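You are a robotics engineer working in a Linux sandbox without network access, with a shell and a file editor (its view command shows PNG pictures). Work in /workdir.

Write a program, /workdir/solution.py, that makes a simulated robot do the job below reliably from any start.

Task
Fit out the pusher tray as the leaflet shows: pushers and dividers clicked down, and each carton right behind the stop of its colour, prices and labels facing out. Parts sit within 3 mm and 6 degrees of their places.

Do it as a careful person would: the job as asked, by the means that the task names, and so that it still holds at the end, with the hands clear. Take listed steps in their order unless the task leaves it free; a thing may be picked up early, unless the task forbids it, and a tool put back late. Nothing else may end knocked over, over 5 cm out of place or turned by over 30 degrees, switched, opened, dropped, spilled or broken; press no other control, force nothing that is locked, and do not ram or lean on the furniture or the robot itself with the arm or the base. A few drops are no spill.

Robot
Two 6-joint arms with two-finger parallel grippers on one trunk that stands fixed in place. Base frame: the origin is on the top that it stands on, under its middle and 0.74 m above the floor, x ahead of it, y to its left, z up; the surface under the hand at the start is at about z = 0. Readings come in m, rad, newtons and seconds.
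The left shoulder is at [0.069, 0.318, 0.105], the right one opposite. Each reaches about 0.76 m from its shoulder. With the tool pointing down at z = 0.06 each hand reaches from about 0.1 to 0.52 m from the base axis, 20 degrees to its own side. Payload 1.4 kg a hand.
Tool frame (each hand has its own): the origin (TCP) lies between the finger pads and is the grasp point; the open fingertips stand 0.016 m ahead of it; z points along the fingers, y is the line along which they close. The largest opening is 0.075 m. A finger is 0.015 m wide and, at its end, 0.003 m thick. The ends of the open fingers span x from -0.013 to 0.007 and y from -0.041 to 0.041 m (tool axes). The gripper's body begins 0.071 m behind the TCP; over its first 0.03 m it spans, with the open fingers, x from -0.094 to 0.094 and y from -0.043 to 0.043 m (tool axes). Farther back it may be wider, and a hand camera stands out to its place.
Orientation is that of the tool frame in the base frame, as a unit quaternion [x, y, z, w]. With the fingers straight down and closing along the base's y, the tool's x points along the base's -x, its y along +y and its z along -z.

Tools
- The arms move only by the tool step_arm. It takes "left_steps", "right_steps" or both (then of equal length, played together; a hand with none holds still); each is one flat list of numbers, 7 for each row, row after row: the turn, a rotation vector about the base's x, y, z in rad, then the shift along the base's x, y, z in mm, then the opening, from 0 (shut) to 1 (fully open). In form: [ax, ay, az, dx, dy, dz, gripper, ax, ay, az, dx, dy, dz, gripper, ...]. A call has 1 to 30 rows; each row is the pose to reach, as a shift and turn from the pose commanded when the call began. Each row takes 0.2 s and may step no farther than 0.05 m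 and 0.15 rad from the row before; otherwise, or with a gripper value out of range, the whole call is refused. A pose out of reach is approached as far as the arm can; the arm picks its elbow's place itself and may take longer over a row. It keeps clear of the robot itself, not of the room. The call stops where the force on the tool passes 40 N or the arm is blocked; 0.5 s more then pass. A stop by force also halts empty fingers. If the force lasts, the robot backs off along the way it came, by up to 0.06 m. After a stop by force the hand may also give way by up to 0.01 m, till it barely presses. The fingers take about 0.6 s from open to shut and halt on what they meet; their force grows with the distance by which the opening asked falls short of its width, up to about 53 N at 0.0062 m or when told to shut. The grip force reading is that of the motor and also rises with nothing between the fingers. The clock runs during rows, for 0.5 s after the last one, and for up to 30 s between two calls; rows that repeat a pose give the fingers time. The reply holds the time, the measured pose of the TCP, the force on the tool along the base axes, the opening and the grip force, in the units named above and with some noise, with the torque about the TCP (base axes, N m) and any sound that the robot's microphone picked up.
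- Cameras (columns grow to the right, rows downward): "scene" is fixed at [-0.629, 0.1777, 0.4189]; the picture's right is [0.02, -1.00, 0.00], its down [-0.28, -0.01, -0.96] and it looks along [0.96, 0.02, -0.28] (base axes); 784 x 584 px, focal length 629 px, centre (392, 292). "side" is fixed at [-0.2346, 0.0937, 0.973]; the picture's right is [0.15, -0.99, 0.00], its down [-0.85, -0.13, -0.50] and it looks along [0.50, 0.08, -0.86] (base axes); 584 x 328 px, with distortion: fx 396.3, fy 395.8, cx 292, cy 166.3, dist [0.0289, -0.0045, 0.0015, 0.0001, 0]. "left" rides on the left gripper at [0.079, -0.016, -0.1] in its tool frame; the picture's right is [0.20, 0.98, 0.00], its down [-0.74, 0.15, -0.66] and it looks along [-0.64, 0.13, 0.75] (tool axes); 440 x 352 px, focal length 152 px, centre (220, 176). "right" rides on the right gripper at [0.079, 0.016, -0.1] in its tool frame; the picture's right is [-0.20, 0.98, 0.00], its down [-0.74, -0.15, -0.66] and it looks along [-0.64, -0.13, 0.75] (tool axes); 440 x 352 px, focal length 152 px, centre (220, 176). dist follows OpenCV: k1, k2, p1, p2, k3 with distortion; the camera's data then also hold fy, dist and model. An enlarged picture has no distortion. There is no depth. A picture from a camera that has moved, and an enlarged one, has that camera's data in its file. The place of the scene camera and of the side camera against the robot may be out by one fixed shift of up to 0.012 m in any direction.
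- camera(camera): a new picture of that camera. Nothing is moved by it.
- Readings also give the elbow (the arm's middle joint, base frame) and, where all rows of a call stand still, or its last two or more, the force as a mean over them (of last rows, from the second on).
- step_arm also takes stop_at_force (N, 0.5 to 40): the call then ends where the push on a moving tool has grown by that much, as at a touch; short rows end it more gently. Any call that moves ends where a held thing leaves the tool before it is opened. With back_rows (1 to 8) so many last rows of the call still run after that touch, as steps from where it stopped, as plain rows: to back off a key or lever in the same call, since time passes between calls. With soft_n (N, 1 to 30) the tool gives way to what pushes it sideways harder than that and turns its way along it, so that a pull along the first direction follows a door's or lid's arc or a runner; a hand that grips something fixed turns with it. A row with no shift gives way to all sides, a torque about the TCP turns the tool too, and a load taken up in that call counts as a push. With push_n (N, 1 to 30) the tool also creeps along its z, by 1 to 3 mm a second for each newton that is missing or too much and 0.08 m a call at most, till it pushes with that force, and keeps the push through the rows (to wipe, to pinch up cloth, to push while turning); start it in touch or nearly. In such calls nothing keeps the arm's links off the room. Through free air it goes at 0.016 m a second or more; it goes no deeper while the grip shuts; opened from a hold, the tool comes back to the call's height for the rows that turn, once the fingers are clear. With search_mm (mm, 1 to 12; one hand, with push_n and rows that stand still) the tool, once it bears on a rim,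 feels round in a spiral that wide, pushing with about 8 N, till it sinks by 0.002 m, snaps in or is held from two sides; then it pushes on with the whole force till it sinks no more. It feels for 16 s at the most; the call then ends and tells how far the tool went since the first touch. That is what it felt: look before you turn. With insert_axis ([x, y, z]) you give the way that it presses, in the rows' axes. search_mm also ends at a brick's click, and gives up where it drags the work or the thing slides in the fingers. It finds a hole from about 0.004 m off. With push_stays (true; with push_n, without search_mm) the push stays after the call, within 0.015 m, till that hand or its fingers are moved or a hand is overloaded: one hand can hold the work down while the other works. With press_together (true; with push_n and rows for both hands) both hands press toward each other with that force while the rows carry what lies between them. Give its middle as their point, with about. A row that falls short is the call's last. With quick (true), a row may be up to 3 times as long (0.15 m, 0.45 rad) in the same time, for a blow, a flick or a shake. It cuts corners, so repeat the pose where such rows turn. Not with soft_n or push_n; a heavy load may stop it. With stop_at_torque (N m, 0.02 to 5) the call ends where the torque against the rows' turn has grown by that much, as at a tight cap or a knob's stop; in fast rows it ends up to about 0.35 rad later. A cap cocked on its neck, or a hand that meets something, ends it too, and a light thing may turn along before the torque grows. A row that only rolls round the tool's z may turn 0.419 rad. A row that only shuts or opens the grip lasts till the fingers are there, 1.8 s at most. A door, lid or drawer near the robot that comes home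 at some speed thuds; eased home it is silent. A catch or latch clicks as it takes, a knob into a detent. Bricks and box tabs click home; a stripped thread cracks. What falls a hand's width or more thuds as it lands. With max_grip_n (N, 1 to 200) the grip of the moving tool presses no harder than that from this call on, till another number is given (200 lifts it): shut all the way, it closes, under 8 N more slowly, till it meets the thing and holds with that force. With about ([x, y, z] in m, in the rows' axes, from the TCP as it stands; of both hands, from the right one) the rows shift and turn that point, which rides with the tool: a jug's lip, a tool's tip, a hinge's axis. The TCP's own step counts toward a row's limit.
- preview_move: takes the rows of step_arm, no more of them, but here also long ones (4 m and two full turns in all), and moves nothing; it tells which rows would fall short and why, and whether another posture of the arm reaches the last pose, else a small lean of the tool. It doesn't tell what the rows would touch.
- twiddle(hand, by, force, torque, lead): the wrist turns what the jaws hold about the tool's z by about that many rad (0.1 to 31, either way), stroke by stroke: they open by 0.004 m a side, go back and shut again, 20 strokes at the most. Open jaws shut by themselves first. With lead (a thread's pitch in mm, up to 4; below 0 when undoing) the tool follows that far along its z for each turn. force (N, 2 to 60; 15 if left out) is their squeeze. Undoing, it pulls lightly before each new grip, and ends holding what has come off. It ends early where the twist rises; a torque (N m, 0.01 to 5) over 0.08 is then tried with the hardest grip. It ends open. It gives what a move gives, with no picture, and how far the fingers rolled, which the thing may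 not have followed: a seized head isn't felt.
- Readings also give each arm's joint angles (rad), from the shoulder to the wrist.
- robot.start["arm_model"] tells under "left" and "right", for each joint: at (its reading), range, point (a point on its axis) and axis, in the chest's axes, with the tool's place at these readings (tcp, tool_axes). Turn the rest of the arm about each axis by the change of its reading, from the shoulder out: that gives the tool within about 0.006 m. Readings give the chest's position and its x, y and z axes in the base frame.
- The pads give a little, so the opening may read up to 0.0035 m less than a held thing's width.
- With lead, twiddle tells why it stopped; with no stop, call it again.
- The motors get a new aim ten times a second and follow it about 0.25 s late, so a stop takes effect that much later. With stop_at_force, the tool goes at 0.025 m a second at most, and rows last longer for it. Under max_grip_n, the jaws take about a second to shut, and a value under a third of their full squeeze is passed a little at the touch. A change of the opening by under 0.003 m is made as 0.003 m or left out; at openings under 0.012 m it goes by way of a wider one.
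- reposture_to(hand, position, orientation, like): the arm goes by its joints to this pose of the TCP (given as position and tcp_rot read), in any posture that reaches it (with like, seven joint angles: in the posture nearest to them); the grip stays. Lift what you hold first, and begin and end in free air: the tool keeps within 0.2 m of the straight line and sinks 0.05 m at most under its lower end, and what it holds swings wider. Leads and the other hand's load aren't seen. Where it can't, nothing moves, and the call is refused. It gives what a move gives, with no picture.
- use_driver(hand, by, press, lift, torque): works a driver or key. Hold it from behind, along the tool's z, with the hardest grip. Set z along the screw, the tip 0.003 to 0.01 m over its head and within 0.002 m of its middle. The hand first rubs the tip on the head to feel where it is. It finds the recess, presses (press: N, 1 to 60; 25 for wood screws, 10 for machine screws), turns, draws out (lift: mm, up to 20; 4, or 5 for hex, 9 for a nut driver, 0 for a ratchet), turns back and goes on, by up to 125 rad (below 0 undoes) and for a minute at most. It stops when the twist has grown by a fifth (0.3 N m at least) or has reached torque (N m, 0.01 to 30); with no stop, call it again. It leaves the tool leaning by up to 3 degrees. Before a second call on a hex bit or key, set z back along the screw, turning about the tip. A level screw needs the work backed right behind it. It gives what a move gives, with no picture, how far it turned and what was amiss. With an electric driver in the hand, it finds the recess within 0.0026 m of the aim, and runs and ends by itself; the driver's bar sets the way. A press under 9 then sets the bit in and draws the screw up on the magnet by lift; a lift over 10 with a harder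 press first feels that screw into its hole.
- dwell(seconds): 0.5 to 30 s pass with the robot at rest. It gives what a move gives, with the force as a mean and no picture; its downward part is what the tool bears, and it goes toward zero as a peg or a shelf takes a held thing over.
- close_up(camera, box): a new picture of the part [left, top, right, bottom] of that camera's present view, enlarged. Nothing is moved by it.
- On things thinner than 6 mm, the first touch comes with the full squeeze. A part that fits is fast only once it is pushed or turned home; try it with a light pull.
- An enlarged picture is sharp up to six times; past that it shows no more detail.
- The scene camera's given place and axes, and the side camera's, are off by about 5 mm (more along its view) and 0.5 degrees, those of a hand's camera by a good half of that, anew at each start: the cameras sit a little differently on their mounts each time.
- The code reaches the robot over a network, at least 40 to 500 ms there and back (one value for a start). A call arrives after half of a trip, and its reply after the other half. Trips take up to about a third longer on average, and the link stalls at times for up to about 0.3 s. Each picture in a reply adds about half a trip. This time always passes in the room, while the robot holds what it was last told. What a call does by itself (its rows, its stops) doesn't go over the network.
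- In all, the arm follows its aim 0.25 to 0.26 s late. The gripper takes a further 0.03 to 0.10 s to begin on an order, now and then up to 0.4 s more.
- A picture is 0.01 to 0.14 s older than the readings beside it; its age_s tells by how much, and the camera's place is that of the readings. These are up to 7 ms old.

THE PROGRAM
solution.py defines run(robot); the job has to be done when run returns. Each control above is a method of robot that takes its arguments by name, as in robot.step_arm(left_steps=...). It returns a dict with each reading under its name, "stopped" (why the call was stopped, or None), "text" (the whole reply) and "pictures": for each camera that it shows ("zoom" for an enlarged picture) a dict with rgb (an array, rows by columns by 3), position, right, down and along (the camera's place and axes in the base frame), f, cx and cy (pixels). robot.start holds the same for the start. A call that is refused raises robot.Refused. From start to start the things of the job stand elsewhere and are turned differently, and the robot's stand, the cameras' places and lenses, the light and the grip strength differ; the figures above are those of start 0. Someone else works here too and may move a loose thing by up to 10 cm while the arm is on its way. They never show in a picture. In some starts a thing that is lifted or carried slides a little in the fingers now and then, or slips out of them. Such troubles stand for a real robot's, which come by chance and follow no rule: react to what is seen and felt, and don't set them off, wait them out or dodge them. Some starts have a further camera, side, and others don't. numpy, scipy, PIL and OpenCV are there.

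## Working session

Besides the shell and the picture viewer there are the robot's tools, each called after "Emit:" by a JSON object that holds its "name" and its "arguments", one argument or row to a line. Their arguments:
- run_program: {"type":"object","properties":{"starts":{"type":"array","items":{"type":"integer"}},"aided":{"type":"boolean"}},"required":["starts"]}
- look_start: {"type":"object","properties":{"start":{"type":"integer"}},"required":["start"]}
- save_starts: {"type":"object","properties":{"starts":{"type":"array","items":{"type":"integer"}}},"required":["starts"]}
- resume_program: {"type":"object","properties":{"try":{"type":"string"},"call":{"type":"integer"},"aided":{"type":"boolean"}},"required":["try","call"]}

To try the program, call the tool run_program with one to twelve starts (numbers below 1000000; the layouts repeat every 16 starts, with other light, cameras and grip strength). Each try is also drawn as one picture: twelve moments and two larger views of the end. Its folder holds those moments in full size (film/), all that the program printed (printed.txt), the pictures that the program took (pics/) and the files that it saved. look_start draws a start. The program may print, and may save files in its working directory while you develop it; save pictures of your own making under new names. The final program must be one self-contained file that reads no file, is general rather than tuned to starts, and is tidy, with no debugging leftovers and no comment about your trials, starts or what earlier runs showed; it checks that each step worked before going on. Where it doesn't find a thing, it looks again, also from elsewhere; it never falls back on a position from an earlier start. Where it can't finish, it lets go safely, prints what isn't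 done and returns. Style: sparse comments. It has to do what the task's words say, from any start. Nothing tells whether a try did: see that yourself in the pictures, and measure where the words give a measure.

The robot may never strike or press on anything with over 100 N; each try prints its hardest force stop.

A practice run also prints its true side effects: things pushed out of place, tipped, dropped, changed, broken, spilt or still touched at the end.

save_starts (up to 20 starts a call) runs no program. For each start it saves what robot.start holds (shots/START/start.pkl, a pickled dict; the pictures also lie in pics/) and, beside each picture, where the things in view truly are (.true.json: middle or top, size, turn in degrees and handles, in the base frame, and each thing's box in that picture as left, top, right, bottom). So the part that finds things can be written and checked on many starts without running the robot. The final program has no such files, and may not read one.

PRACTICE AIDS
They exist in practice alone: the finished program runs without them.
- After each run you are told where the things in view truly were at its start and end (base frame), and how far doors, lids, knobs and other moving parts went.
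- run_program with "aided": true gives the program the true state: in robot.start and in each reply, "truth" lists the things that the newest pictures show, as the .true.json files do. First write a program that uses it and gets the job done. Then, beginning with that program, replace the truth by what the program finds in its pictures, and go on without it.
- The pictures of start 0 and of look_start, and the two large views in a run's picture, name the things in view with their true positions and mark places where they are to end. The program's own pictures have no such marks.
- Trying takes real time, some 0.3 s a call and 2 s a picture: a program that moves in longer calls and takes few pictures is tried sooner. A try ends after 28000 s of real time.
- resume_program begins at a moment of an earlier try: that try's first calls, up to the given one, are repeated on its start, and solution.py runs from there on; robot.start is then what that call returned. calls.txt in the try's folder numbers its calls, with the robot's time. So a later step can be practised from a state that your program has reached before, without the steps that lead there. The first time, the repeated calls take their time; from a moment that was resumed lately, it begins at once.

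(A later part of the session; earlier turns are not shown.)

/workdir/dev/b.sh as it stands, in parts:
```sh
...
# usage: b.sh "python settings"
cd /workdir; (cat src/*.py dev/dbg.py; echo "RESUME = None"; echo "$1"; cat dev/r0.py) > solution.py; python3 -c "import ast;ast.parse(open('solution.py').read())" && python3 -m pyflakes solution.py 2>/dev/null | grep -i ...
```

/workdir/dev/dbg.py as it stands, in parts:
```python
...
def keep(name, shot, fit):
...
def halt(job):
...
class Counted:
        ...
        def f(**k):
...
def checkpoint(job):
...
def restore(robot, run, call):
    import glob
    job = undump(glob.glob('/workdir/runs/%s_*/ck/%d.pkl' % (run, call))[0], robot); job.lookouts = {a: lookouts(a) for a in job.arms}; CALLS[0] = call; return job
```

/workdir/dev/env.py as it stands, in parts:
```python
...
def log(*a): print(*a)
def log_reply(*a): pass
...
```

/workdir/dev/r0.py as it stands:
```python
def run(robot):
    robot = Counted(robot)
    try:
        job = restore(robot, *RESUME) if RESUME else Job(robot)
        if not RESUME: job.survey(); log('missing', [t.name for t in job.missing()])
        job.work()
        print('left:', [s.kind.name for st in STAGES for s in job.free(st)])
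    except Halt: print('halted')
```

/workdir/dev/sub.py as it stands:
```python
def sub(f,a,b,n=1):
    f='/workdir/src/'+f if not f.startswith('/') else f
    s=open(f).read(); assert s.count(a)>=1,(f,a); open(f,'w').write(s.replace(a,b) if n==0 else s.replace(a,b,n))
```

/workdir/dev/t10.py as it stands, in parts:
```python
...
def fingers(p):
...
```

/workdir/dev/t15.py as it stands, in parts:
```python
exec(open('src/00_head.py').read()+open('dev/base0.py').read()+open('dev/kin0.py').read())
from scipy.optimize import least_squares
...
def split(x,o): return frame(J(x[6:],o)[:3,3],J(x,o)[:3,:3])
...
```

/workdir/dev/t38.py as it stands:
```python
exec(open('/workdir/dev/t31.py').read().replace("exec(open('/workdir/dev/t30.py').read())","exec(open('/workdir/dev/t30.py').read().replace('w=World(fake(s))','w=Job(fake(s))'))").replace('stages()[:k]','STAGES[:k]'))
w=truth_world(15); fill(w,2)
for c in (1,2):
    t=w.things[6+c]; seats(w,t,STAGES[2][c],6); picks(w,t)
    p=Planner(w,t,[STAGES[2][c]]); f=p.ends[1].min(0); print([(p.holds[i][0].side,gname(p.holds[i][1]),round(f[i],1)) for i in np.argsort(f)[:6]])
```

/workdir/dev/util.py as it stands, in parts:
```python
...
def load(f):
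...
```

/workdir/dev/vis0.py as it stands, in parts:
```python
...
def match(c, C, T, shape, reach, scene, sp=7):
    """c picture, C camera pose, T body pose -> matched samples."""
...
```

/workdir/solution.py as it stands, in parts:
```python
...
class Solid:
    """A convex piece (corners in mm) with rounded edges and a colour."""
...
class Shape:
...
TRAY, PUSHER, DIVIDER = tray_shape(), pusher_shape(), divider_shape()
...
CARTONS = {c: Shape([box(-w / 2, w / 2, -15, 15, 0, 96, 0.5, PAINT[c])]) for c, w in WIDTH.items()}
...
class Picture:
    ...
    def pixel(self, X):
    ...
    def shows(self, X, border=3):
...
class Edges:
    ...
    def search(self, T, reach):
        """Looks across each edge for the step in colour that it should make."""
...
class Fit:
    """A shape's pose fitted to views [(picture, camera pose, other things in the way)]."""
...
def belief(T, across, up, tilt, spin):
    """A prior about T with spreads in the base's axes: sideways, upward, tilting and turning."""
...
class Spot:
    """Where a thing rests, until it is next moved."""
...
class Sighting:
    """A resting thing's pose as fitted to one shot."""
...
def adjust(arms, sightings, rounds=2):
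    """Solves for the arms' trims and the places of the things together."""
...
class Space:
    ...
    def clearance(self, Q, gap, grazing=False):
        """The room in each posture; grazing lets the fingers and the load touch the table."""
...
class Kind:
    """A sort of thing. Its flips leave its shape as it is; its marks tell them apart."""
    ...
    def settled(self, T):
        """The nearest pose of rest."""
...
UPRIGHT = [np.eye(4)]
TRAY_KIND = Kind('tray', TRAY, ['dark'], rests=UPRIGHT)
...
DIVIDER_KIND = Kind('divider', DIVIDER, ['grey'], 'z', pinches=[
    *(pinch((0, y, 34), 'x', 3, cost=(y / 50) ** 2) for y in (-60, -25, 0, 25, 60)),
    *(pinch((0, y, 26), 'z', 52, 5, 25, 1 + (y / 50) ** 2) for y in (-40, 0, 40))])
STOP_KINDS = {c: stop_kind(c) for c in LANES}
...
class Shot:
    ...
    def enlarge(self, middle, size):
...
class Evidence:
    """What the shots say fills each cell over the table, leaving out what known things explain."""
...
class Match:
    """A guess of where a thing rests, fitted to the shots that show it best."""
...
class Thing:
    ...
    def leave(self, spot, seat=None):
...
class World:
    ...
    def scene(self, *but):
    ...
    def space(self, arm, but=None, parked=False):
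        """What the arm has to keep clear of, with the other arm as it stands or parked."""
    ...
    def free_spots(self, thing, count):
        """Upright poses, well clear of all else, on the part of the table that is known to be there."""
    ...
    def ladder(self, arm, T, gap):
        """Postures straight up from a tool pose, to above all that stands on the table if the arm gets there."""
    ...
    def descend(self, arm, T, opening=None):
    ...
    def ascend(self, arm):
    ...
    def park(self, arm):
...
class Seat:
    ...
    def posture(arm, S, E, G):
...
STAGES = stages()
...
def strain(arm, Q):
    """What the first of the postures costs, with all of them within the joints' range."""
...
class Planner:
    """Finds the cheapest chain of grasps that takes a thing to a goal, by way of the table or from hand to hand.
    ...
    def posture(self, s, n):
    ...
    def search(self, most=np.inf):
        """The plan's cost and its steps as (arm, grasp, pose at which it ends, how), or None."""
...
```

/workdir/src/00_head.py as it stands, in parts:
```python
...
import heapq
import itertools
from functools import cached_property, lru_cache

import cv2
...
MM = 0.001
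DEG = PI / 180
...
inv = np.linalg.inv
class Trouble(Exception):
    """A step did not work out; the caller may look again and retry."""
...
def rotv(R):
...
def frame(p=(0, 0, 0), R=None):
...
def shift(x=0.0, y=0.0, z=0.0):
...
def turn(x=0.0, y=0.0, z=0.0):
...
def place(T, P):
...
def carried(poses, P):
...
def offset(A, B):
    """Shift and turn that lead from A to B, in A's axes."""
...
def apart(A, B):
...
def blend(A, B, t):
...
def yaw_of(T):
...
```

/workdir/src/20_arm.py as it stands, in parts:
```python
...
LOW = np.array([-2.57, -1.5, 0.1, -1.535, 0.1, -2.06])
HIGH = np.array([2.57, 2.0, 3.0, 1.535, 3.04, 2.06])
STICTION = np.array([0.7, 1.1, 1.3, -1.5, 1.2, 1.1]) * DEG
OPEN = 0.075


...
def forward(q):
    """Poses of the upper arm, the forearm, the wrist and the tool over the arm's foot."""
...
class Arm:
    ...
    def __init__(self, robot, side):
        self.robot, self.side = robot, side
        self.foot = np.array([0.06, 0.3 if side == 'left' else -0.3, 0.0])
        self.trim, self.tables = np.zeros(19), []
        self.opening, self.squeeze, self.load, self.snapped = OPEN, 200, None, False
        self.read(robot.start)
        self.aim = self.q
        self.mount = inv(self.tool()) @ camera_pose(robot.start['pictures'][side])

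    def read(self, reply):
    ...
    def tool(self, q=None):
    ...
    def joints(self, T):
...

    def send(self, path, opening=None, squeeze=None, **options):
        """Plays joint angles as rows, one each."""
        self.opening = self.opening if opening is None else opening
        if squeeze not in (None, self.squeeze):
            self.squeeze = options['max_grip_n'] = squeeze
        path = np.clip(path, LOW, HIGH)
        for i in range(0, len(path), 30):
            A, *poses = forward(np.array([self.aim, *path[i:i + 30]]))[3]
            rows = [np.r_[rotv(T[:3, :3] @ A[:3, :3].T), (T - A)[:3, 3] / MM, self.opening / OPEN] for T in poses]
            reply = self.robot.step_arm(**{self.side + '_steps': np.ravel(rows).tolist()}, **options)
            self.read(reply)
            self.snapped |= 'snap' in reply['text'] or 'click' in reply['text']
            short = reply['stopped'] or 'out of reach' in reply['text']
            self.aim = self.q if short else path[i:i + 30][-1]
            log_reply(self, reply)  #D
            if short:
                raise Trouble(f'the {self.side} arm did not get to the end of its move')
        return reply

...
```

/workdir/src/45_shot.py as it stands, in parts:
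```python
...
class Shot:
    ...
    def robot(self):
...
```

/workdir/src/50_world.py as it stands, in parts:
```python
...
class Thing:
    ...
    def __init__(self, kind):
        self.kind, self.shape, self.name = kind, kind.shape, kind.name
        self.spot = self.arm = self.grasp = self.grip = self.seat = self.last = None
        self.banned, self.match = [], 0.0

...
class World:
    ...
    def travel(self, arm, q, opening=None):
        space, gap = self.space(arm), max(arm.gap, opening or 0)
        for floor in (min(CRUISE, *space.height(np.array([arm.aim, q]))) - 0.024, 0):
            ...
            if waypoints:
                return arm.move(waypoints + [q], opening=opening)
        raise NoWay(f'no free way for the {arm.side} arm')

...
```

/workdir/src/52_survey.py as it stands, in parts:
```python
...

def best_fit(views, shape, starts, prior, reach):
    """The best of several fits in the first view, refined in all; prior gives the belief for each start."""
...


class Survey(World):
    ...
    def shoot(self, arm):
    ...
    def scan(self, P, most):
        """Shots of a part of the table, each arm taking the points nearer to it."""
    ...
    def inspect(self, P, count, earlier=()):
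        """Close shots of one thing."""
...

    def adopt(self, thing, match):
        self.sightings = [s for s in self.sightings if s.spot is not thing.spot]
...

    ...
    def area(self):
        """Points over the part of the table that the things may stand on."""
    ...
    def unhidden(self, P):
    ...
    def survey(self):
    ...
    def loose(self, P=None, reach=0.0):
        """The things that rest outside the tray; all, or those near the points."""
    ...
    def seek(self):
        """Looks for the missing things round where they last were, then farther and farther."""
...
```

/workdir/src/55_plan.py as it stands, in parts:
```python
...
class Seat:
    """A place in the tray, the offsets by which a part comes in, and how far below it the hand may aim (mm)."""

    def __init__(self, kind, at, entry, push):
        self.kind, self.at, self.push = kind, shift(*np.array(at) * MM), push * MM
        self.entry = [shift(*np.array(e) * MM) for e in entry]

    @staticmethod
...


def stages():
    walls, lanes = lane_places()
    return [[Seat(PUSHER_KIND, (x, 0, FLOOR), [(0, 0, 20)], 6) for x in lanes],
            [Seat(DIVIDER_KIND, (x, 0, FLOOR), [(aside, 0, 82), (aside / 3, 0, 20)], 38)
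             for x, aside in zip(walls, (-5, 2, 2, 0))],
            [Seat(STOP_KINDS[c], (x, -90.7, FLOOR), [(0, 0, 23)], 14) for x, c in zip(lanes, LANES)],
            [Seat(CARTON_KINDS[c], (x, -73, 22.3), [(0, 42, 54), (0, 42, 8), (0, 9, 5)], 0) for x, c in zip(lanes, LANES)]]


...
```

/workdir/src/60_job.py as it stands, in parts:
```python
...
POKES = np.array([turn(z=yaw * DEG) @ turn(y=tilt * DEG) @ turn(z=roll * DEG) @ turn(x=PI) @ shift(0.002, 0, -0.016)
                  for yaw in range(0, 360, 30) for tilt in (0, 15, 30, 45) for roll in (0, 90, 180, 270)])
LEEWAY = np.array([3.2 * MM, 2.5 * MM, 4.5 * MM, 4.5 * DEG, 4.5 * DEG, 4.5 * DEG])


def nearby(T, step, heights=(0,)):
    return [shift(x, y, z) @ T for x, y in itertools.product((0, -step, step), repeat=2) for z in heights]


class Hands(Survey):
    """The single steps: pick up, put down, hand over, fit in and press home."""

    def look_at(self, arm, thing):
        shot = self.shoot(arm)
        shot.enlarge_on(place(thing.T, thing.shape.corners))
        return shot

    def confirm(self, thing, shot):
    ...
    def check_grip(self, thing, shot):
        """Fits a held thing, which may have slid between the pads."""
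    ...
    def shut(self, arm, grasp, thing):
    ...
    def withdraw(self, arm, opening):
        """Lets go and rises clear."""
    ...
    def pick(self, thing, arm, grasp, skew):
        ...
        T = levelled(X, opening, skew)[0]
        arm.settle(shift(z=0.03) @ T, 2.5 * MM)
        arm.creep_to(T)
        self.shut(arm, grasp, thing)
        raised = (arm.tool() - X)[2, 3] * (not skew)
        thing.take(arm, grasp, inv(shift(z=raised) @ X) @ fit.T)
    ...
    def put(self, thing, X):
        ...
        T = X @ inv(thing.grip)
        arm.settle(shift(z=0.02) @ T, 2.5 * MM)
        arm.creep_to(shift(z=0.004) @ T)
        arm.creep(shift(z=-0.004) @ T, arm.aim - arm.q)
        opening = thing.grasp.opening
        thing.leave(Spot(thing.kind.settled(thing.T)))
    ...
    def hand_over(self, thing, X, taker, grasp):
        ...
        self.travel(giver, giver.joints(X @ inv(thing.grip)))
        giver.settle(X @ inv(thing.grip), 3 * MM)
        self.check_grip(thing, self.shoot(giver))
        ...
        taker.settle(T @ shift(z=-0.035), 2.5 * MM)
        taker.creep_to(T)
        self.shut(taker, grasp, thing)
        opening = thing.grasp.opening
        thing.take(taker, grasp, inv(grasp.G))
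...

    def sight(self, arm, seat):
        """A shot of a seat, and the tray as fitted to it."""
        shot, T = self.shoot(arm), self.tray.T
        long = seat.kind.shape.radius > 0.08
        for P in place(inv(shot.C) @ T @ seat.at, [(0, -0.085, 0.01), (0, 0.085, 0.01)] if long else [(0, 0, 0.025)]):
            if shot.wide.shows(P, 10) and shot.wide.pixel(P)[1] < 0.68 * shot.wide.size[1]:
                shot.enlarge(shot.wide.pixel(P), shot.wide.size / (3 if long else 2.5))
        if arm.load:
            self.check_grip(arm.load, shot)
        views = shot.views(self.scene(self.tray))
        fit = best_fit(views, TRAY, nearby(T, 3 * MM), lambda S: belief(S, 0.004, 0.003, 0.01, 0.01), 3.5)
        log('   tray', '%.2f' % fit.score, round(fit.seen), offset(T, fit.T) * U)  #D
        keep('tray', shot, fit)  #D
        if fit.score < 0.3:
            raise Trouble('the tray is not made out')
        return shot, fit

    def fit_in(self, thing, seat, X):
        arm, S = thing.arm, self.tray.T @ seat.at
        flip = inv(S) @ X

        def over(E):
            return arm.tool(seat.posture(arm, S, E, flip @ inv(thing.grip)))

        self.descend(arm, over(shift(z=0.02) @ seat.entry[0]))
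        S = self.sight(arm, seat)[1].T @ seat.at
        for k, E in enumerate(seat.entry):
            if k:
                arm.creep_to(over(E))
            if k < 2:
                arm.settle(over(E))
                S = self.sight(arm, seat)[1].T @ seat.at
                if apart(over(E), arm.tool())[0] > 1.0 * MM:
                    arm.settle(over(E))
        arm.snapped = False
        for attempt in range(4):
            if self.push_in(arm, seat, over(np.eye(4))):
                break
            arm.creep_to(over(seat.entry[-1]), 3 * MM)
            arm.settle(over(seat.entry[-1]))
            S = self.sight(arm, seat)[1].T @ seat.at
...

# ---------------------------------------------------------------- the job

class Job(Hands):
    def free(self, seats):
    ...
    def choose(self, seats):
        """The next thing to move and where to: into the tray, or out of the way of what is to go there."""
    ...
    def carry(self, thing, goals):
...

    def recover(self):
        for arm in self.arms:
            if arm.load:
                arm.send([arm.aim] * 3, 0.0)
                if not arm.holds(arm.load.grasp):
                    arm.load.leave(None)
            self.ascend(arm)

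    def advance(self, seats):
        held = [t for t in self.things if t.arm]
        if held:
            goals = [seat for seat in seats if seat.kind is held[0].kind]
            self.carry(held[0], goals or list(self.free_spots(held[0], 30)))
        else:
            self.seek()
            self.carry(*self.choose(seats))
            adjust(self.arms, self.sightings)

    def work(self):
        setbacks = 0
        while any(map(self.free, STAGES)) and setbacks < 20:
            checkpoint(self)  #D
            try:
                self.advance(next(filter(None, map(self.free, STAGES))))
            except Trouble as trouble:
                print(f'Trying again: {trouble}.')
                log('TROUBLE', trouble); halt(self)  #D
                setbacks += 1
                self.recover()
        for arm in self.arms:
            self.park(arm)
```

```bash
cd /workdir; cat dev/t30.py; cat dev/t36.py; cat dev/t39.py
```

```text
exec(open('/workdir/dev/env.py').read())
def log(*a): pass
def truth_world(s):
    w=World(fake(s)); L=layout(s); rng=np.random.default_rng(s)
    w.tray.spot=Spot(tpose(next(t for t in L if 'tray' in t['name'])))
    for t in L:
        sh=shape_of(t['name'])
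        if sh and sh is not TRAY:
            th=next(x for x in w.things if x.shape is sh and x.spot is None); T=tpose(t)
            if t['tilt']:
                R=th.kind.rests[[abs(R[2,0])>.9 for R in th.kind.rests].index(True)]
                R=turn(z=t['yaw']*DEG-yaw_of(R))@R; T=shift(*(np.array(t['centre'])-place(R,sh.middle))[:2])@R
            th.spot=Spot(T)
    w.holder.spot=Spot(w.things[8].T@shift(z=-.012))
    for c,x in (('red',.078),('green',-.078)):
        th=next(t for t in w.things if t.shape is STOPS[c])
        if th.spot is None: th.spot=Spot(w.holder.T@shift(x,0,.012))
    K={9:(-56,221,6),14:(2,221,3),3:(9,201,-3),0:(1,209,5)}.get(s); w.leaflet.spot=Spot(w.tray.T@flat(K[0]*MM,K[1]*MM,K[2]*DEG)@shift(y=.074) if K else pickle.load(open('/workdir/dev/leaflets.pkl','rb'))[s]); w.bounds=[(w.tray.T,WALL),(w.leaflet.T,LEAFLET_BULK)]; w.floor=0
    P=np.vstack([place(T,sh.corners) for T,sh in w.scene(w.leaflet)+[(frame(a.foot),ARM_FOOT) for a in w.arms]]); w.table=ConvexHull(P[:,:2])
    for a in w.arms: a.q=a.aim=w.rest_posture(a)
    return w
def show(steps):
    return ' '.join('%s[%s w%.0f t%.0f]%s'%(a.side[0],','.join('%.0f'%v for v in g.G[:3,3]*1e3),g.width*1e3,np.arccos(-g.G[2,2])/DEG,h if isinstance(h,str) else '') for a,g,X,h in steps)
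if __name__=='__main__':
  for s in map(int,sys.argv[1:]):
    w=truth_world(s); t0=time.time(); print('==',s,[t.name for t in w.things if t.T is None] or '',end='')
    for seats in stages():
        while seats:
            best=None
            for t in w.things:
                g=[x for x in seats if x.kind is t.kind]
                if g and t.seat is None and t.T is not None:
                    p=Planner(w,t,g).search(best[0] if best else np.inf)
                    if p: best=(*p,t)
            if not best: print('  STUCK',[x.kind.name for x in seats],end=';'); break
            c,steps,sk,t=best; print(' ',t.name[0]+t.name.split()[-1][0],'%.1f'%c,'skew%.0f'%(sk/DEG) if sk else '',show(steps) if c>2.5 else steps[0][0].side[0],end=';')
            t.leave(w.tray.spot,steps[-1][3]); seats.remove(steps[-1][3])
    print(' %.0fs'%(time.time()-t0))
__name__='x'; src=open('/workdir/dev/t30.py').read().replace('w=World(fake(s))','w=Job(fake(s))'); exec(src)
import cProfile,pstats,signal
s=int(sys.argv[1]); w=truth_world(s); t0=time.time()
def go():
    for seats in STAGES:
        while w.free(seats):
            try: t,g=w.choose(w.free(seats))
            except Trouble: print('  STUCK',[x.kind.name for x in w.free(seats)]); break
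            c,steps,sk=Planner(w,t,g).search(); print('%.0fs'%(time.time()-t0),t.name,'%.1f'%c,'skew%.0f'%(sk/DEG) if sk else '',show(steps),flush=True)
            if isinstance(steps[-1][3],Seat): t.leave(w.tray.spot,steps[-1][3])
            else: t.leave(Spot(steps[-1][2])); print('MOVED')
def h(*a): raise KeyboardInterrupt
signal.signal(signal.SIGALRM,h); signal.alarm(int(sys.argv[2]))
pr=cProfile.Profile()
try: pr.runcall(go)
except KeyboardInterrupt: pass
pstats.Stats(pr).sort_stats('cumtime').print_stats(22)
exec(open('/workdir/dev/t38.py').read().split('w=truth_world(15)')[0])
np.set_printoptions(precision=2)
w=truth_world(15); fill(w,2); arm=w.arms[0]
for c in (1,2):
    t=w.things[6+c]; seat=STAGES[2][c]; p=Planner(w,t,[]); S=w.tray.T@seat.at
    G=p.G; Q=np.array([arm.joints(S@G),arm.joints(S@shift(z=.04)@G)]); sl=slack(Q).min(0)
    for i,g in enumerate(p.grasps):
        if g.width<.01 and g.G[2,2]<-.8 and abs((g.G@shift(z=.01))[0,3])<.004 and g.G[2,3]>.044: print('   ',arm.side,gname(g),'slack %.2f'%sl[i],Q[0,i],why(w,arm,Q[:,i],g.parting,t))
```

```bash
cd /workdir; cp -r src /tmp/src_before; python3 - <<'E'
exec(open('dev/sub.py').read())
s=open('src/20_arm.py').read()
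i=s.index('    def send(self')
s=s[:i]+'''    def send(self, path, opening=None, squeeze=None):
        """Plays joint angles as rows, one each unless that is too long."""
        self.opening = self.opening if opening is None else opening
        options = {} if squeeze in (None, self.squeeze) else {'max_grip_n': squeeze}
        self.squeeze = squeeze or self.squeeze
        path = [self.aim, *np.clip(path, LOW, HIGH)]
        path = [q for start, end in zip(path, path[1:]) for q in self.steps(end, start, 0.047)]
        for i in range(0, len(path), 30):
            A, *poses = forward(np.array([self.aim, *path[i:i + 30]]))[3]
            rows = [np.r_[rotv(T[:3, :3] @ A[:3, :3].T), (T - A)[:3, 3] / MM, self.opening / OPEN] for T in poses]
            reply = self.robot.step_arm(**{self.side + '_steps': np.ravel(rows).tolist()}, **options)
            self.read(reply)
            self.heard.update(re.findall(r'\\b(?:snap|click|pop)\\b', reply['text']))
            short = reply['stopped'] or 'out of reach' in reply['text']
            self.aim = self.q if short else path[i:i + 30][-1]
            log_reply(self, reply)  #D
            if short:
                raise Trouble(f'the {self.side} arm did not get to the end of its move')

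    @property
    def snapped(self):
        return bool(self.heard - {'pop'})

    def steps(self, q, start=None, stride=0.04):
        """Joint angles from the aim to q, finely enough for rows."""
        start = self.aim if start is None else start
        T = forward(np.linspace(start, q, 9))[3]
        n = 8 * max(max(np.divide(apart(A, B), (stride, 3 * stride))) for A, B in zip(T, T[1:]))
        return list(np.linspace(start, q, int(n) + 2)[1:])

    def move(self, waypoints, opening=None):
        path = [self.aim]
        for q in waypoints:
            path += self.steps(q, path[-1]) + [q]
        self.send(path[1:], opening)

    def part(self, opening):
        """Takes the strain off the joints and opens the fingers."""
        self.send(self.steps(self.q) + [self.q] * 2)
        self.send([self.aim] * 4, opening)

    def holds(self, grasp):
        return max(grasp.width - 6 * MM, 0.9 * MM) < self.gap < grasp.width + 6 * MM

    def miss(self, T):
        """How far the load, or else the tool, is from where a tool pose would have it. Height counts for less."""
        P = place(self.load.grip, self.load.shape.corners) if self.load else np.zeros((1, 3))
        return np.linalg.norm((place(T, P) - place(self.tool(), P)) * (1, 1, 0.4), axis=1).max()

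    def settle(self, T, within=1.2 * MM, tries=3):
        """Comes to rest at a pose nearby, in free air. A dying shake frees the joints from their friction."""
        q = self.joints(T)
        shake = np.outer(np.linspace(1.5, 0.6, 22) * np.resize(SHAKE, 22), STICTION)
        for n in range(tries):
            self.send([*self.steps(q, stride=0.02), *q + shake, q, q])
            self.aim = (self.aim + self.q) / 2
            if self.miss(T) < within:
                break
        log('   settle', n, offset(T, self.tool()) * U, '%.1f' % (self.miss(T) * 1e3))  #D

    def creep(self, T, lead=0.0, stride=0.0015):
        """Goes straight and slowly to a pose, shaking the joints that have to move; lead is added to their aim."""
        A, B = self.tool(self.aim), self.tool(self.joints(T) + lead)
        n = int(max(np.divide(apart(A, B), (stride, 5 * stride)))) + 4
        path = self.joints(np.array([blend(A, B, t) for t in np.linspace(0, 1, n)]))
        way = np.tanh((path[-1] - path[0]) / (0.3 * DEG))
        shake = np.outer(np.resize(SHAKE, n)[::-1], np.abs(way) * STICTION * np.sign(way @ STICTION))
        self.send([*path + shake + 0.3 * way * np.abs(STICTION), path[-1], path[-1]])

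    def creep_to(self, T, within=3 * MM):
        """Creeps, and once or twice more for what the arm has lagged."""
        for n in range(3):
            self.creep(T, 0.5 * (self.aim - self.q) * (n > 0))
            log('   creep', (self.tool() - T)[:3, 3] * 1e3, offset(T, self.tool())[3:] / DEG, 'lag', (self.tool() - self.tool(self.aim))[:3, 3] * 1e3, self.force)  #D
            if apart(T, self.tool())[0] < within:
                return
            if apart(self.tool(self.aim), self.tool())[0] > 0.013:
                break
        if apart(T, self.tool())[0] > 0.007:
            raise Trouble(f'something is in the way of the {self.side} hand')

    def bear(self, point, most):
        """Presses down at a point ever harder, until something snaps or the force is reached, and eases off.

        Each joint is aimed beyond its place by just what the force bends it, so that the hand stays as it is."""
        start, held = self.q, place(inv(self.tool()), [point])
        give = (carried(self.tool(start + 1e-4 * np.eye(6)), held)[:, 0, 2] - point[2]) / 1e-4 / STIFFNESS
        for push in np.arange(9, most + 9, 4.5):
            self.send([*np.linspace(self.aim, start - push * give, 4)[1:], start - push * give])
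            log('   bear', push, (place(self.tool(), held)[0] - point) * 1e3, (self.q - start) / DEG, self.force, self.heard)  #D
            if self.snapped or np.linalg.norm(self.force) > most - 3:
                break
        self.send(np.linspace(self.aim, self.q, 6)[1:])


'''
open('src/20_arm.py','w').write(s)
sub('20_arm.py',"OPEN = 0.075\n","STIFFNESS = np.array([80, 80, 80, 10, 10, 10])\nSHAKE = (1, 1, -1, -1)\nOPEN = 0.075\n")
sub('20_arm.py',"self.load, self.snapped = OPEN, 200, None, False","self.load, self.heard = OPEN, 200, None, set()")
sub('00_head.py',"import itertools\n","import itertools\nimport re\n")
sub('50_world.py',"arm.move(waypoints + [q], opening=opening)","arm.move(waypoints + [q], opening)")
sub('50_world.py',"self.seat = self.last = None\n        self.banned, self.match = [], 0.0","self.seat = self.last = self.home = None\n        self.banned, self.match, self.presses_due = [], 0.0, 0")
sub('55_plan.py','''the offsets by which a part comes in, and how far below it the hand may aim (mm)."""

    def __init__(self, kind, at, entry, push):
        self.kind, self.at, self.push = kind, shift(*np.array(at) * MM), push * MM
        self.entry = [shift(*np.array(e) * MM) for e in entry]
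''','''the offsets by which a part comes in and where it is pressed to click (mm), and how hard the
    hand that holds it pushes (N)."""

    def __init__(self, kind, at, entry, push=0, button=None):
        self.kind, self.at, self.push = kind, shift(*np.array(at) * MM), push
        self.entry = [shift(*np.array(e) * MM) for e in entry]
        self.button = None if button is None else shift(*np.array(button) * MM)
''')
sub('55_plan.py',"[(0, 0, 20)], 6) for x in lanes]","[(0, 0, 16)], 8, (0, -12, 10)) for x in lanes]")
sub('55_plan.py',"[(aside, 0, 82), (aside / 3, 0, 20)], 38)","[(aside, 0, 82), (0, 0, 16)], 35, (0, 0, 52))")
sub('55_plan.py',"[(0, 0, 23)], 14)","[(0, 0, 20)], 11)")
sub('55_plan.py',"(0, 9, 5)], 0)","(0, 9, 5)])")
E
grep -n "BIAS\|\.push\b" src/*.py; cat dev/env.py | head -40
```

```text
src/55_plan.py:8:        self.kind, self.at, self.push = kind, shift(*np.array(at) * MM), push
src/60_job.py:179:        if not seat.push:
src/60_job.py:185:        for depth in np.arange(0.005, seat.push, 0.008):
import glob,os,sys,types
exec(''.join(open(f).read() for f in sorted(glob.glob('/workdir/src/*.py'))))
exec(open('/workdir/dev/util.py').read()); exec(open('/workdir/dev/lay.py').read().split("if __name__")[0])
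U=np.array([1e3]*3+[1/DEG]*3)
def log(*a): print(*a)
def log_reply(*a): pass
def fake(s):
    r=types.SimpleNamespace(); r.start=pickle.load(open(f'/workdir/shots/{s}/start.pkl','rb')); return r
def wire(im,pic,C,scene,k=1,col=(255,0,255)):
    for T,sh in scene:
        M=inv(C)@T
        for e in sh.edges:
            X=place(M,e[:6].reshape(2,3))
            if (X[:,2]>.02).all():
                a,b=np.round((pic.pixel(X)*k-.5)*8).astype(int); cv2.line(im,tuple(a),tuple(b),col,1,cv2.LINE_AA,3)
    return im
def tpose(t):
    T=flat(*t['centre'][:2],t['yaw']*DEG,t['foot_top_z'][0])
    return T@shift(y=.004) if 'tray' in t['name'] else T
RUNS={int(d.split('start')[1]):d for d in sorted(glob.glob('/workdir/runs/01[56]_start*'))}
def shape_of(n):
    for k,s in(('tray',TRAY),('track',PUSHER),('divider',DIVIDER),('red lane',STOPS['red']),('green lane',STOPS['green']),('blue lane',STOPS['blue']),('hot',CARTONS['red']),('stew',CARTONS['green']),('fish',CARTONS['blue'])):
        if k in n: return s
def world(s,trim=True):
    D=pickle.load(open(RUNS[s]+'/data.pkl','rb')); r=fake(s%16); w=World(r); side={a.side:a for a in w.arms}
    for a,t in zip(w.arms,D['trim']):
        a.trim=t*trim; a.mount=None
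    for d in D['shots']:
        (k,q,g),(k2,q2,g2)=d['postures']; a,b=side[k],side[k2]
        a.mount=inv(frame(a.foot)@forward(q)[3])@camera_pose(d['raw'][0])
    for d in D['shots']:
        (k,q,g),(k2,q2,g2)=d['postures']; a,b=side[k],side[k2]; a.q,a.gap,b.q,b.gap=q,g,q2,g2
        sh=Shot(a,b,d['raw'][0]); sh.pictures+=[Picture(z,sh.wide.table) for z in d['raw'][1:]]; w.shots.append(sh)
    L=layout(s%16); w.trayT=D['tray']; w.fix=D['tray']@inv(tpose(next(t for t in L if 'tray' in t['name'])))
    w.truth=[(t['name'],w.fix@tpose(t),shape_of(t['name']),t['tilt']) for t in L if shape_of(t['name'])]
    w.truth.append(('holder',next(T for n,T,_,_ in w.truth if 'blue lane' in n)@shift(z=-.012),HOLDER,0))
    return w
```

```bash
cd /workdir; python3 - <<'E'
exec(open('dev/sub.py').read())
sub('20_arm.py','''        for n in range(3):
            self.creep(T, 0.5 * (self.aim - self.q) * (n > 0))
''','''        lead = 0.0
        for _ in range(3):
            self.creep(T, lead)
            lead += 0.6 * (self.joints(T) - self.q)
''')
s=open('src/60_job.py').read()
i=s.index('    def sight(self'); j=s.index('# ---------------------------------------------------------------- the job')
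s=s[:i]+'''    def sight(self, arm, seat):
        """A shot of a seat, and the tray as fitted to it."""
        shot, long = self.shoot(arm), seat.kind.shape.radius > 0.08
        for P in place(inv(shot.C) @ self.tray.T @ seat.at, [(0, -0.085, 0.01), (0, 0.085, 0.01)] if long else [(0, 0, 0.025)]):
            if shot.wide.shows(P, 10) and shot.wide.pixel(P)[1] < 0.68 * shot.wide.size[1]:
                shot.enlarge(shot.wide.pixel(P), shot.wide.size / (3 if long else 2.5))
        if arm.load:
            self.check_grip(arm.load, shot)
        return shot, self.tray_fit(shot)

    def fit_in(self, thing, seat, X):
        arm, flip = thing.arm, inv(self.tray.T @ seat.at) @ X

        def over(E):
            return arm.tool(seat.posture(arm, S, E, flip @ inv(thing.grip)))

        def line_up(E, within):
            nonlocal S
            arm.settle(over(E), 2.5 * MM, 2)
            S = self.sight(arm, seat)[1].T @ seat.at
            if arm.miss(over(E)) > within:
                arm.settle(over(E), within)

        S = self.tray.T @ seat.at
        self.descend(arm, over(shift(z=0.025) @ seat.entry[0]))
        S = self.sight(arm, seat)[1].T @ seat.at
        if len(seat.entry) > 1:
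            line_up(seat.entry[0], 2 * MM)
        arm.heard = set()
        for E in seat.entry[1:]:
            arm.creep_to(over(E))
        for attempt, (x, y) in enumerate(PROBES):
            if attempt:
                arm.creep(over(seat.entry[-1]))
            probe = shift(x * MM, y * MM)
            line_up(probe @ seat.entry[-1], 1.2 * MM)
            if self.lower(thing, seat, over(probe)):
                break
        else:
            arm.creep(over(seat.entry[0]))
            raise Trouble(f'the {thing.name} does not go in')
        opening = thing.grasp.parting
        thing.leave(self.tray.spot, seat)
        thing.presses_due = 0 if seat.button is None else 2
        try:
            if seat.push and not arm.snapped:
                arm.bear(arm.tool()[:3, 3], seat.push)
        finally:
            self.listen(arm, thing)
            self.withdraw(arm, opening)
        if seat.button is None:
            arm.move(self.ladder(arm, arm.tool(arm.aim), arm.gap)[:3])
            self.check_seat(thing, [self.sight(arm, seat)])
        self.ascend(arm)

    def lower(self, thing, seat, T):
        """Lowers the held part into its seat. False if it lands on a rim."""
        arm = thing.arm
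        if not seat.push:
            T = self.tray.T @ shift(y=-1.5 * MM) @ inv(self.tray.T) @ T
            arm.creep_to(shift(z=0.002) @ T, 1.5 * MM)
        for depth in (0.001, 0.005):
            arm.creep(shift(z=-depth) @ T)
            height = (arm.tool() - T)[2, 3]
            log('   lower', depth, (arm.tool() - T)[:3, 3] * 1e3, offset(T, arm.tool())[3:] / DEG, arm.force, arm.heard)  #D
            if height < (4.5 * MM if seat.push else 1 * MM) or height > 6.5 * MM:
                break
        return height < 4.5 * MM

    def listen(self, arm, thing):
        """A snap tells that the part is home; a pop, that some part has come loose."""
        if 'pop' in arm.heard:
            for part in self.fixed():
                part.presses_due = 1
        if arm.snapped:
            thing.presses_due = 0
        arm.heard = set()

    def misfit(self, thing, shot, tray):
        """None if the part sits right in the shot; else its fit."""
        S = tray.T @ thing.seat.at
        starts = [S @ shift(0, y, z) for y, z in ((0, 0), (0.005, 0), (0.01, 0), (-0.004, 0), (0, 0.005), (0, 0.01))]
        views = shot.views(self.scene(thing))
        seated = Fit(views, thing.shape, S, belief(S, 0.002, 0.001, 0.01, 0.02), (2.5, 2, 1.5, 1, 0.7))
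        fit = best_fit(views, thing.shape, starts, lambda T: belief(T, 0.003, 0.002, 0.04, 0.04), 4)
        fit = fit if fit.score > seated.score + 0.1 else seated
        off = offset(S @ frame(thing.shape.middle), fit.T @ frame(thing.shape.middle))
        log('   seated?', thing.name, '%.2f' % seated.score, '%.2f' % fit.score, round(fit.seen), off * U)  #D
        keep('seated', shot, fit)  #D
        fit.T = self.tray.T @ inv(tray.T) @ fit.T
        return fit if fit.seen > 25 and (fit.score < 0.3 or (np.abs(off) > LEEWAY).any()) else None

    def check_seat(self, thing, sights):
        """A part counts as loose again if two shots agree that it doesn't sit right."""
        fits = [self.misfit(thing, *sight) for sight in sights]
        if all(fits) and len(fits) < 2:
            shots = self.inspect(place(thing.T, thing.shape.corners), 1)
            fits += [self.misfit(thing, shot, self.tray_fit(shot)) for shot in shots]
        if all(fits):
            fit = max(fits, key=lambda fit: fit.score)
            thing.leave(Spot(fit.T) if fit.score > 0.45 else None)
            raise Trouble(f'the {thing.name} does not sit right')

    def press(self, thing):
        """Presses a part home with shut fingertips, which lie across it."""
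        seat, options = thing.seat, []
        pokes = POKES[np.abs(POKES[:, 0, 0]) > 0.98] if thing.kind is DIVIDER_KIND else POKES
        for arm in self.arms:
            Q = np.array([arm.joints(shift(z=z) @ thing.T @ seat.button @ pokes) for z in (0, 0.014, 0.04)])
            cost = strain(arm, Q) + 0.4 * np.abs(Q[0] - arm.q).sum(1)
            for i in np.argsort(cost)[:40]:
                if self.space(arm, parked=True).clearance(Q[1:, i], 0.0).min() > 0.007:
                    options.append((cost[i], arm, pokes[i]))
        thing.presses_due -= 1
        cost, arm, poke = min(options, key=lambda option: option[0], default=(np.inf, None, None))
        if cost == np.inf:
            raise Trouble(f'no fingertip gets to the {thing.name}')
        self.descend(arm, shift(z=0.045) @ thing.T @ seat.button @ poke, 0.0)
        shot, tray = self.sight(arm, seat)
        self.check_seat(thing, [(shot, tray)])
        button = tray.T @ seat.at @ seat.button
        if apart(arm.tool(), button @ poke)[0] > 0.06:
            self.descend(arm, shift(z=0.045) @ button @ poke, 0.0)
        arm.heard = set()
        arm.settle(shift(z=0.014) @ button @ poke, 2.5 * MM, 2)
        arm.creep(shift(z=-0.002) @ button @ poke)
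        try:
            arm.bear(button[:3, 3], 36)
        finally:
            if not arm.snapped and not thing.presses_due:
                print(f'No click was heard from a {thing.name}.')
            self.listen(arm, thing)
        arm.creep(shift(z=0.03) @ button @ poke, stride=0.004)
        self.ascend(arm)


'''+s[j:]
i=s.index('    def recover(self')
s=s[:i]+'''    def recover(self):
        for arm in self.arms:
            if arm.load:
                arm.send([arm.aim] * 3, 0.0)
                if not arm.holds(arm.load.grasp):
                    arm.load.leave(None)
            elif arm.gap > arm.opening + 1.5 * MM:
                arm.part(min(OPEN, arm.gap + 0.011))
            self.ascend(arm)

    def set_aside(self, thing):
        self.carry(thing, [thing.home] + list(self.free_spots(thing, 30) if thing.kind not in STOP_KINDS.values() else []))

    def advance(self):
        """Does the next thing that is to be done. False when there is none."""
        held = [t for t in self.things if t.arm]
        unclicked = [t for t in self.things if t.seat and t.presses_due]
        seats = next(filter(None, map(self.free, STAGES)), [])
        if held:
            goals = [seat for seat in seats if seat.kind is held[0].kind]
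            if goals and not unclicked and Planner(self, held[0], goals).search():
                self.carry(held[0], goals)
            else:
                self.set_aside(held[0])
        elif unclicked:
            self.press(unclicked[0])
        elif seats:
            self.seek()
            self.carry(*self.choose(seats))
            adjust(self.arms, self.sightings)
        else:
            shots = self.inspect(place(self.tray.T, CARTONS['blue'].corners + (0, -0.073, 0)), 2)
            sights = [(shot, self.tray_fit(shot)) for shot in shots]
            for thing in self.things:
                if sights and thing.seat and thing.seat.button is None:
                    self.check_seat(thing, sights)
            return False
        return True

    def let_go(self, arm):
        """Puts down what the arm still holds; failing that, lowers it where it is until it bears on something."""
        with suppress(Trouble):
            self.set_aside(arm.load)
        with suppress(Trouble):
            while arm.load and self.space(arm).height(arm.q[None])[0] > 2 * MM:
                arm.creep_to(shift(z=-0.01) @ arm.tool())
        if arm.load:
            arm.load.leave(None)
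            self.withdraw(arm, min(OPEN, arm.gap + 0.02))

    def work(self):
        setbacks, shaken = 0, False
        while setbacks < 25:
            checkpoint(self)  #D
            try:
                if shaken:
                    self.recover()
                shaken = False
                if self.table is None:
                    self.survey()
                elif not self.advance():
                    break
            except (Trouble, self.robot.Refused) as trouble:
                print(f'Trying again: {trouble}.')
                log('TROUBLE', trouble); halt(self)  #D
                setbacks, shaken = setbacks + 1, True

    def finish(self):
        for arm in self.arms:
            with suppress(Trouble, self.robot.Refused):
                if arm.load:
                    self.let_go(arm)
                self.park(arm)
        left = [seat.kind.name for seats in STAGES for seat in self.free(seats)]
        print('Not in the tray: ' + ', '.join(left) + '.' if left else 'All parts are in the tray.')


def run(robot):
    job = Job(robot)
    try:
        job.work()
    finally:
        job.finish()
'''
open('src/60_job.py','w').write(s)
sub('00_head.py',"from functools","from contextlib import suppress\nfrom functools")
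sub('60_job.py','''def nearby(T, step, heights=(0,)):
    return [shift(x, y, z) @ T for x, y in itertools.product((0, -step, step), repeat=2) for z in heights]


''','')
sub('60_job.py',"LEEWAY = ","PROBES = [(0, 0), (0, 0), (0.9, 0), (-0.9, 0), (0, 1.2), (0, -1.2), (0.9, -1.2), (-0.9, 1.2)]\nLEEWAY = ")
sub('52_survey.py','''def best_fit(''','''def nearby(T, step, heights=(0,)):
    return [shift(x, y, z) @ T for x, y in itertools.product((0, -step, step), repeat=2) for z in heights]


@lru_cache
def assembly(seats):
    """The tray as one shape with the parts of these seats."""
    return Shape(TRAY.solids + [Solid(place(seat.at, s.corners) / MM, s.bevel / MM, s.rgb)
                                for seat in seats for s in seat.kind.shape.solids])


def best_fit(''')
sub('52_survey.py','''    def adopt(self''','''    def fixed(self):
        """The parts that have clicked into the tray."""
        return [t for t in self.things if t.seat and t.seat.button is not None and not t.presses_due]

    def tray_moved(self, T):
        spot = Spot(TRAY_KIND.settled(T))
        for thing in self.things:
            if thing.seat or thing is self.tray:
                thing.spot = spot

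    def tray_fit(self, shot):
        """The tray as fitted to a shot. If it isn't there, it is searched for."""
        T, fixed = self.tray.T, self.fixed()
        views, shape = shot.views(self.scene(self.tray, *fixed)), assembly(tuple(t.seat for t in fixed))
        fit = best_fit(views, shape, nearby(T, 3 * MM), lambda S: belief(S, 0.004, 0.003, 0.01, 0.01), 3.5)
        if fit.score < 0.5:
            starts = [S @ turn(z=a * DEG) for S in nearby(T, 8 * MM) for a in (-3, 0, 3)]
            fit = max(fit, best_fit(views, shape, starts, lambda S: belief(S, 0.008, 0.003, 0.01, 0.04), 6), key=lambda f: f.score)
        log('   tray', '%.2f' % fit.score, round(fit.seen), offset(T, fit.T) * U)  #D
        keep('tray', shot, fit)  #D
        if fit.score < 0.36:
            self.seek_tray(Kind('tray', shape, ['dark', 'grey'], rests=UPRIGHT))
            raise Trouble('the tray was not where it had been')
        if np.linalg.norm((fit.T - T)[:2, 3]) > 4 * MM or abs(yaw_of(inv(T) @ fit.T)) > 0.9 * DEG:
            self.tray_moved(fit.T)
        self.sightings.append(Sighting(shot, self.tray.spot, fit))
        return fit

    def seek_tray(self, kind):
        P = self.area()
        P = P[np.linalg.norm(P - self.tray.T[:3, 3], axis=1) < 0.2]
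        shots, others = self.scan(self.unhidden(P), 3), self.scene(self.tray, *(t for t in self.things if t.seat))
        guesses = Evidence(shots, others + self.bounds[:1], P).guesses(kind, 8, yaw_of(self.tray.T) + np.arange(-42, 43, 3) * DEG)
        best = max((Match(kind, T, shots, others) for T in [self.tray.T] + guesses), key=lambda match: match.score)
        log('   tray again', '%.2f' % best.score, offset(self.tray.T, best.T) * U)  #D
        if best.score > 0.4:
            self.tray_moved(best.T)

    def adopt(self''')
sub('60_job.py','''        arm.settle(shift(z=0.03) @ T, 2.5 * MM)
        arm.creep_to(T)
        self.shut(arm, grasp, thing)
        raised''','''        arm.settle(shift(z=0.03) @ T, 3 * MM, 2)
        arm.creep_to(T)
        self.shut(arm, grasp, thing)
        thing.home = thing.T
        raised''')
sub('60_job.py','''        arm.settle(shift(z=0.02) @ T, 2.5 * MM)
        arm.creep_to(shift(z=0.004) @ T)
        arm.creep(shift(z=-0.004) @ T, arm.aim - arm.q)
''','''        arm.settle(shift(z=0.02) @ T, 4 * MM, 1)
        arm.creep_to(shift(z=0.004) @ T)
        arm.creep(shift(z=-0.004) @ T, 0.5 * (arm.aim - arm.q))
''')
sub('60_job.py','''        taker.creep_to(T)
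        self.shut(taker, grasp, thing)
''','''        try:
            taker.creep_to(T, 2 * MM)
            self.shut(taker, grasp, thing)
        except Trouble:
            taker.creep(T @ shift(z=-0.07), stride=0.004)
            raise
''')
sub('60_job.py',"giver.settle(X @ inv(thing.grip), 3 * MM)","giver.settle(X @ inv(thing.grip), 4 * MM, 1)")
open('dev/r0.py','w').write('''def run(robot):
    robot = Counted(robot)
    job = restore(robot, *RESUME) if RESUME else Job(robot)
    try:
        job.work()
        job.finish()
    except Halt: print('halted')
    import resource; log('END', resource.getrusage(resource.RUSAGE_SELF).ru_maxrss // 1024, 'MB', '%.0f s cpu' % time.process_time())
''')
sub('/workdir/dev/dbg.py',"glob.glob('/workdir/runs/%s_*/ck/%d.pkl' % (run, call))[0]","glob.glob('/workdir/runs/%s*/ck/%d.pkl' % (run, call))[0]")
E
cat > dev/names.py <<'E'
import ast,sys,builtins
src=open(sys.argv[1]).read(); t=ast.parse(src)
defined=set(dir(builtins)); used={}; attrs=set(); setattrs=set()
for n in ast.walk(t):
    if isinstance(n,(ast.FunctionDef,ast.ClassDef)): defined.add(n.name); setattrs.add(n.name)
    elif isinstance(n,ast.arg): defined.add(n.arg)
    elif isinstance(n,ast.alias): defined.add((n.asname or n.name).split('.')[0])
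    elif isinstance(n,ast.ExceptHandler) and n.name: defined.add(n.name)
    elif isinstance(n,ast.Name):
        if isinstance(n.ctx,ast.Load): used.setdefault(n.id,n.lineno)
        else: defined.add(n.id)
    elif isinstance(n,ast.Attribute):
        if isinstance(n.ctx,ast.Store): setattrs.add(n.attr)
        elif isinstance(n.value,ast.Name) and n.value.id in ('self','arm','thing','seat','fit','shot','job','grasp'): attrs.add(n.attr)
print('undefined',{k:v for k,v in used.items() if k not in defined}, 'attrs', attrs-setattrs)
allattrs={n.attr for n in ast.walk(t) if isinstance(n,ast.Attribute) and isinstance(n.ctx,ast.Load)}
print('unused',[n.name for n in ast.walk(t) if isinstance(n,ast.FunctionDef) and n.name not in used and n.name not in allattrs and not n.name.startswith('__')])
E
sed -i 's/&& python3 -m pyflakes.*;/\&\& python3 dev\/names.py solution.py;/' dev/b.sh; dev/b.sh "MAXTROUBLE=8"
```

```text
undefined {} attrs {'CELL'}
unused ['wrap', 'persistent_id', 'persistent_load']
2250 solution.py
```

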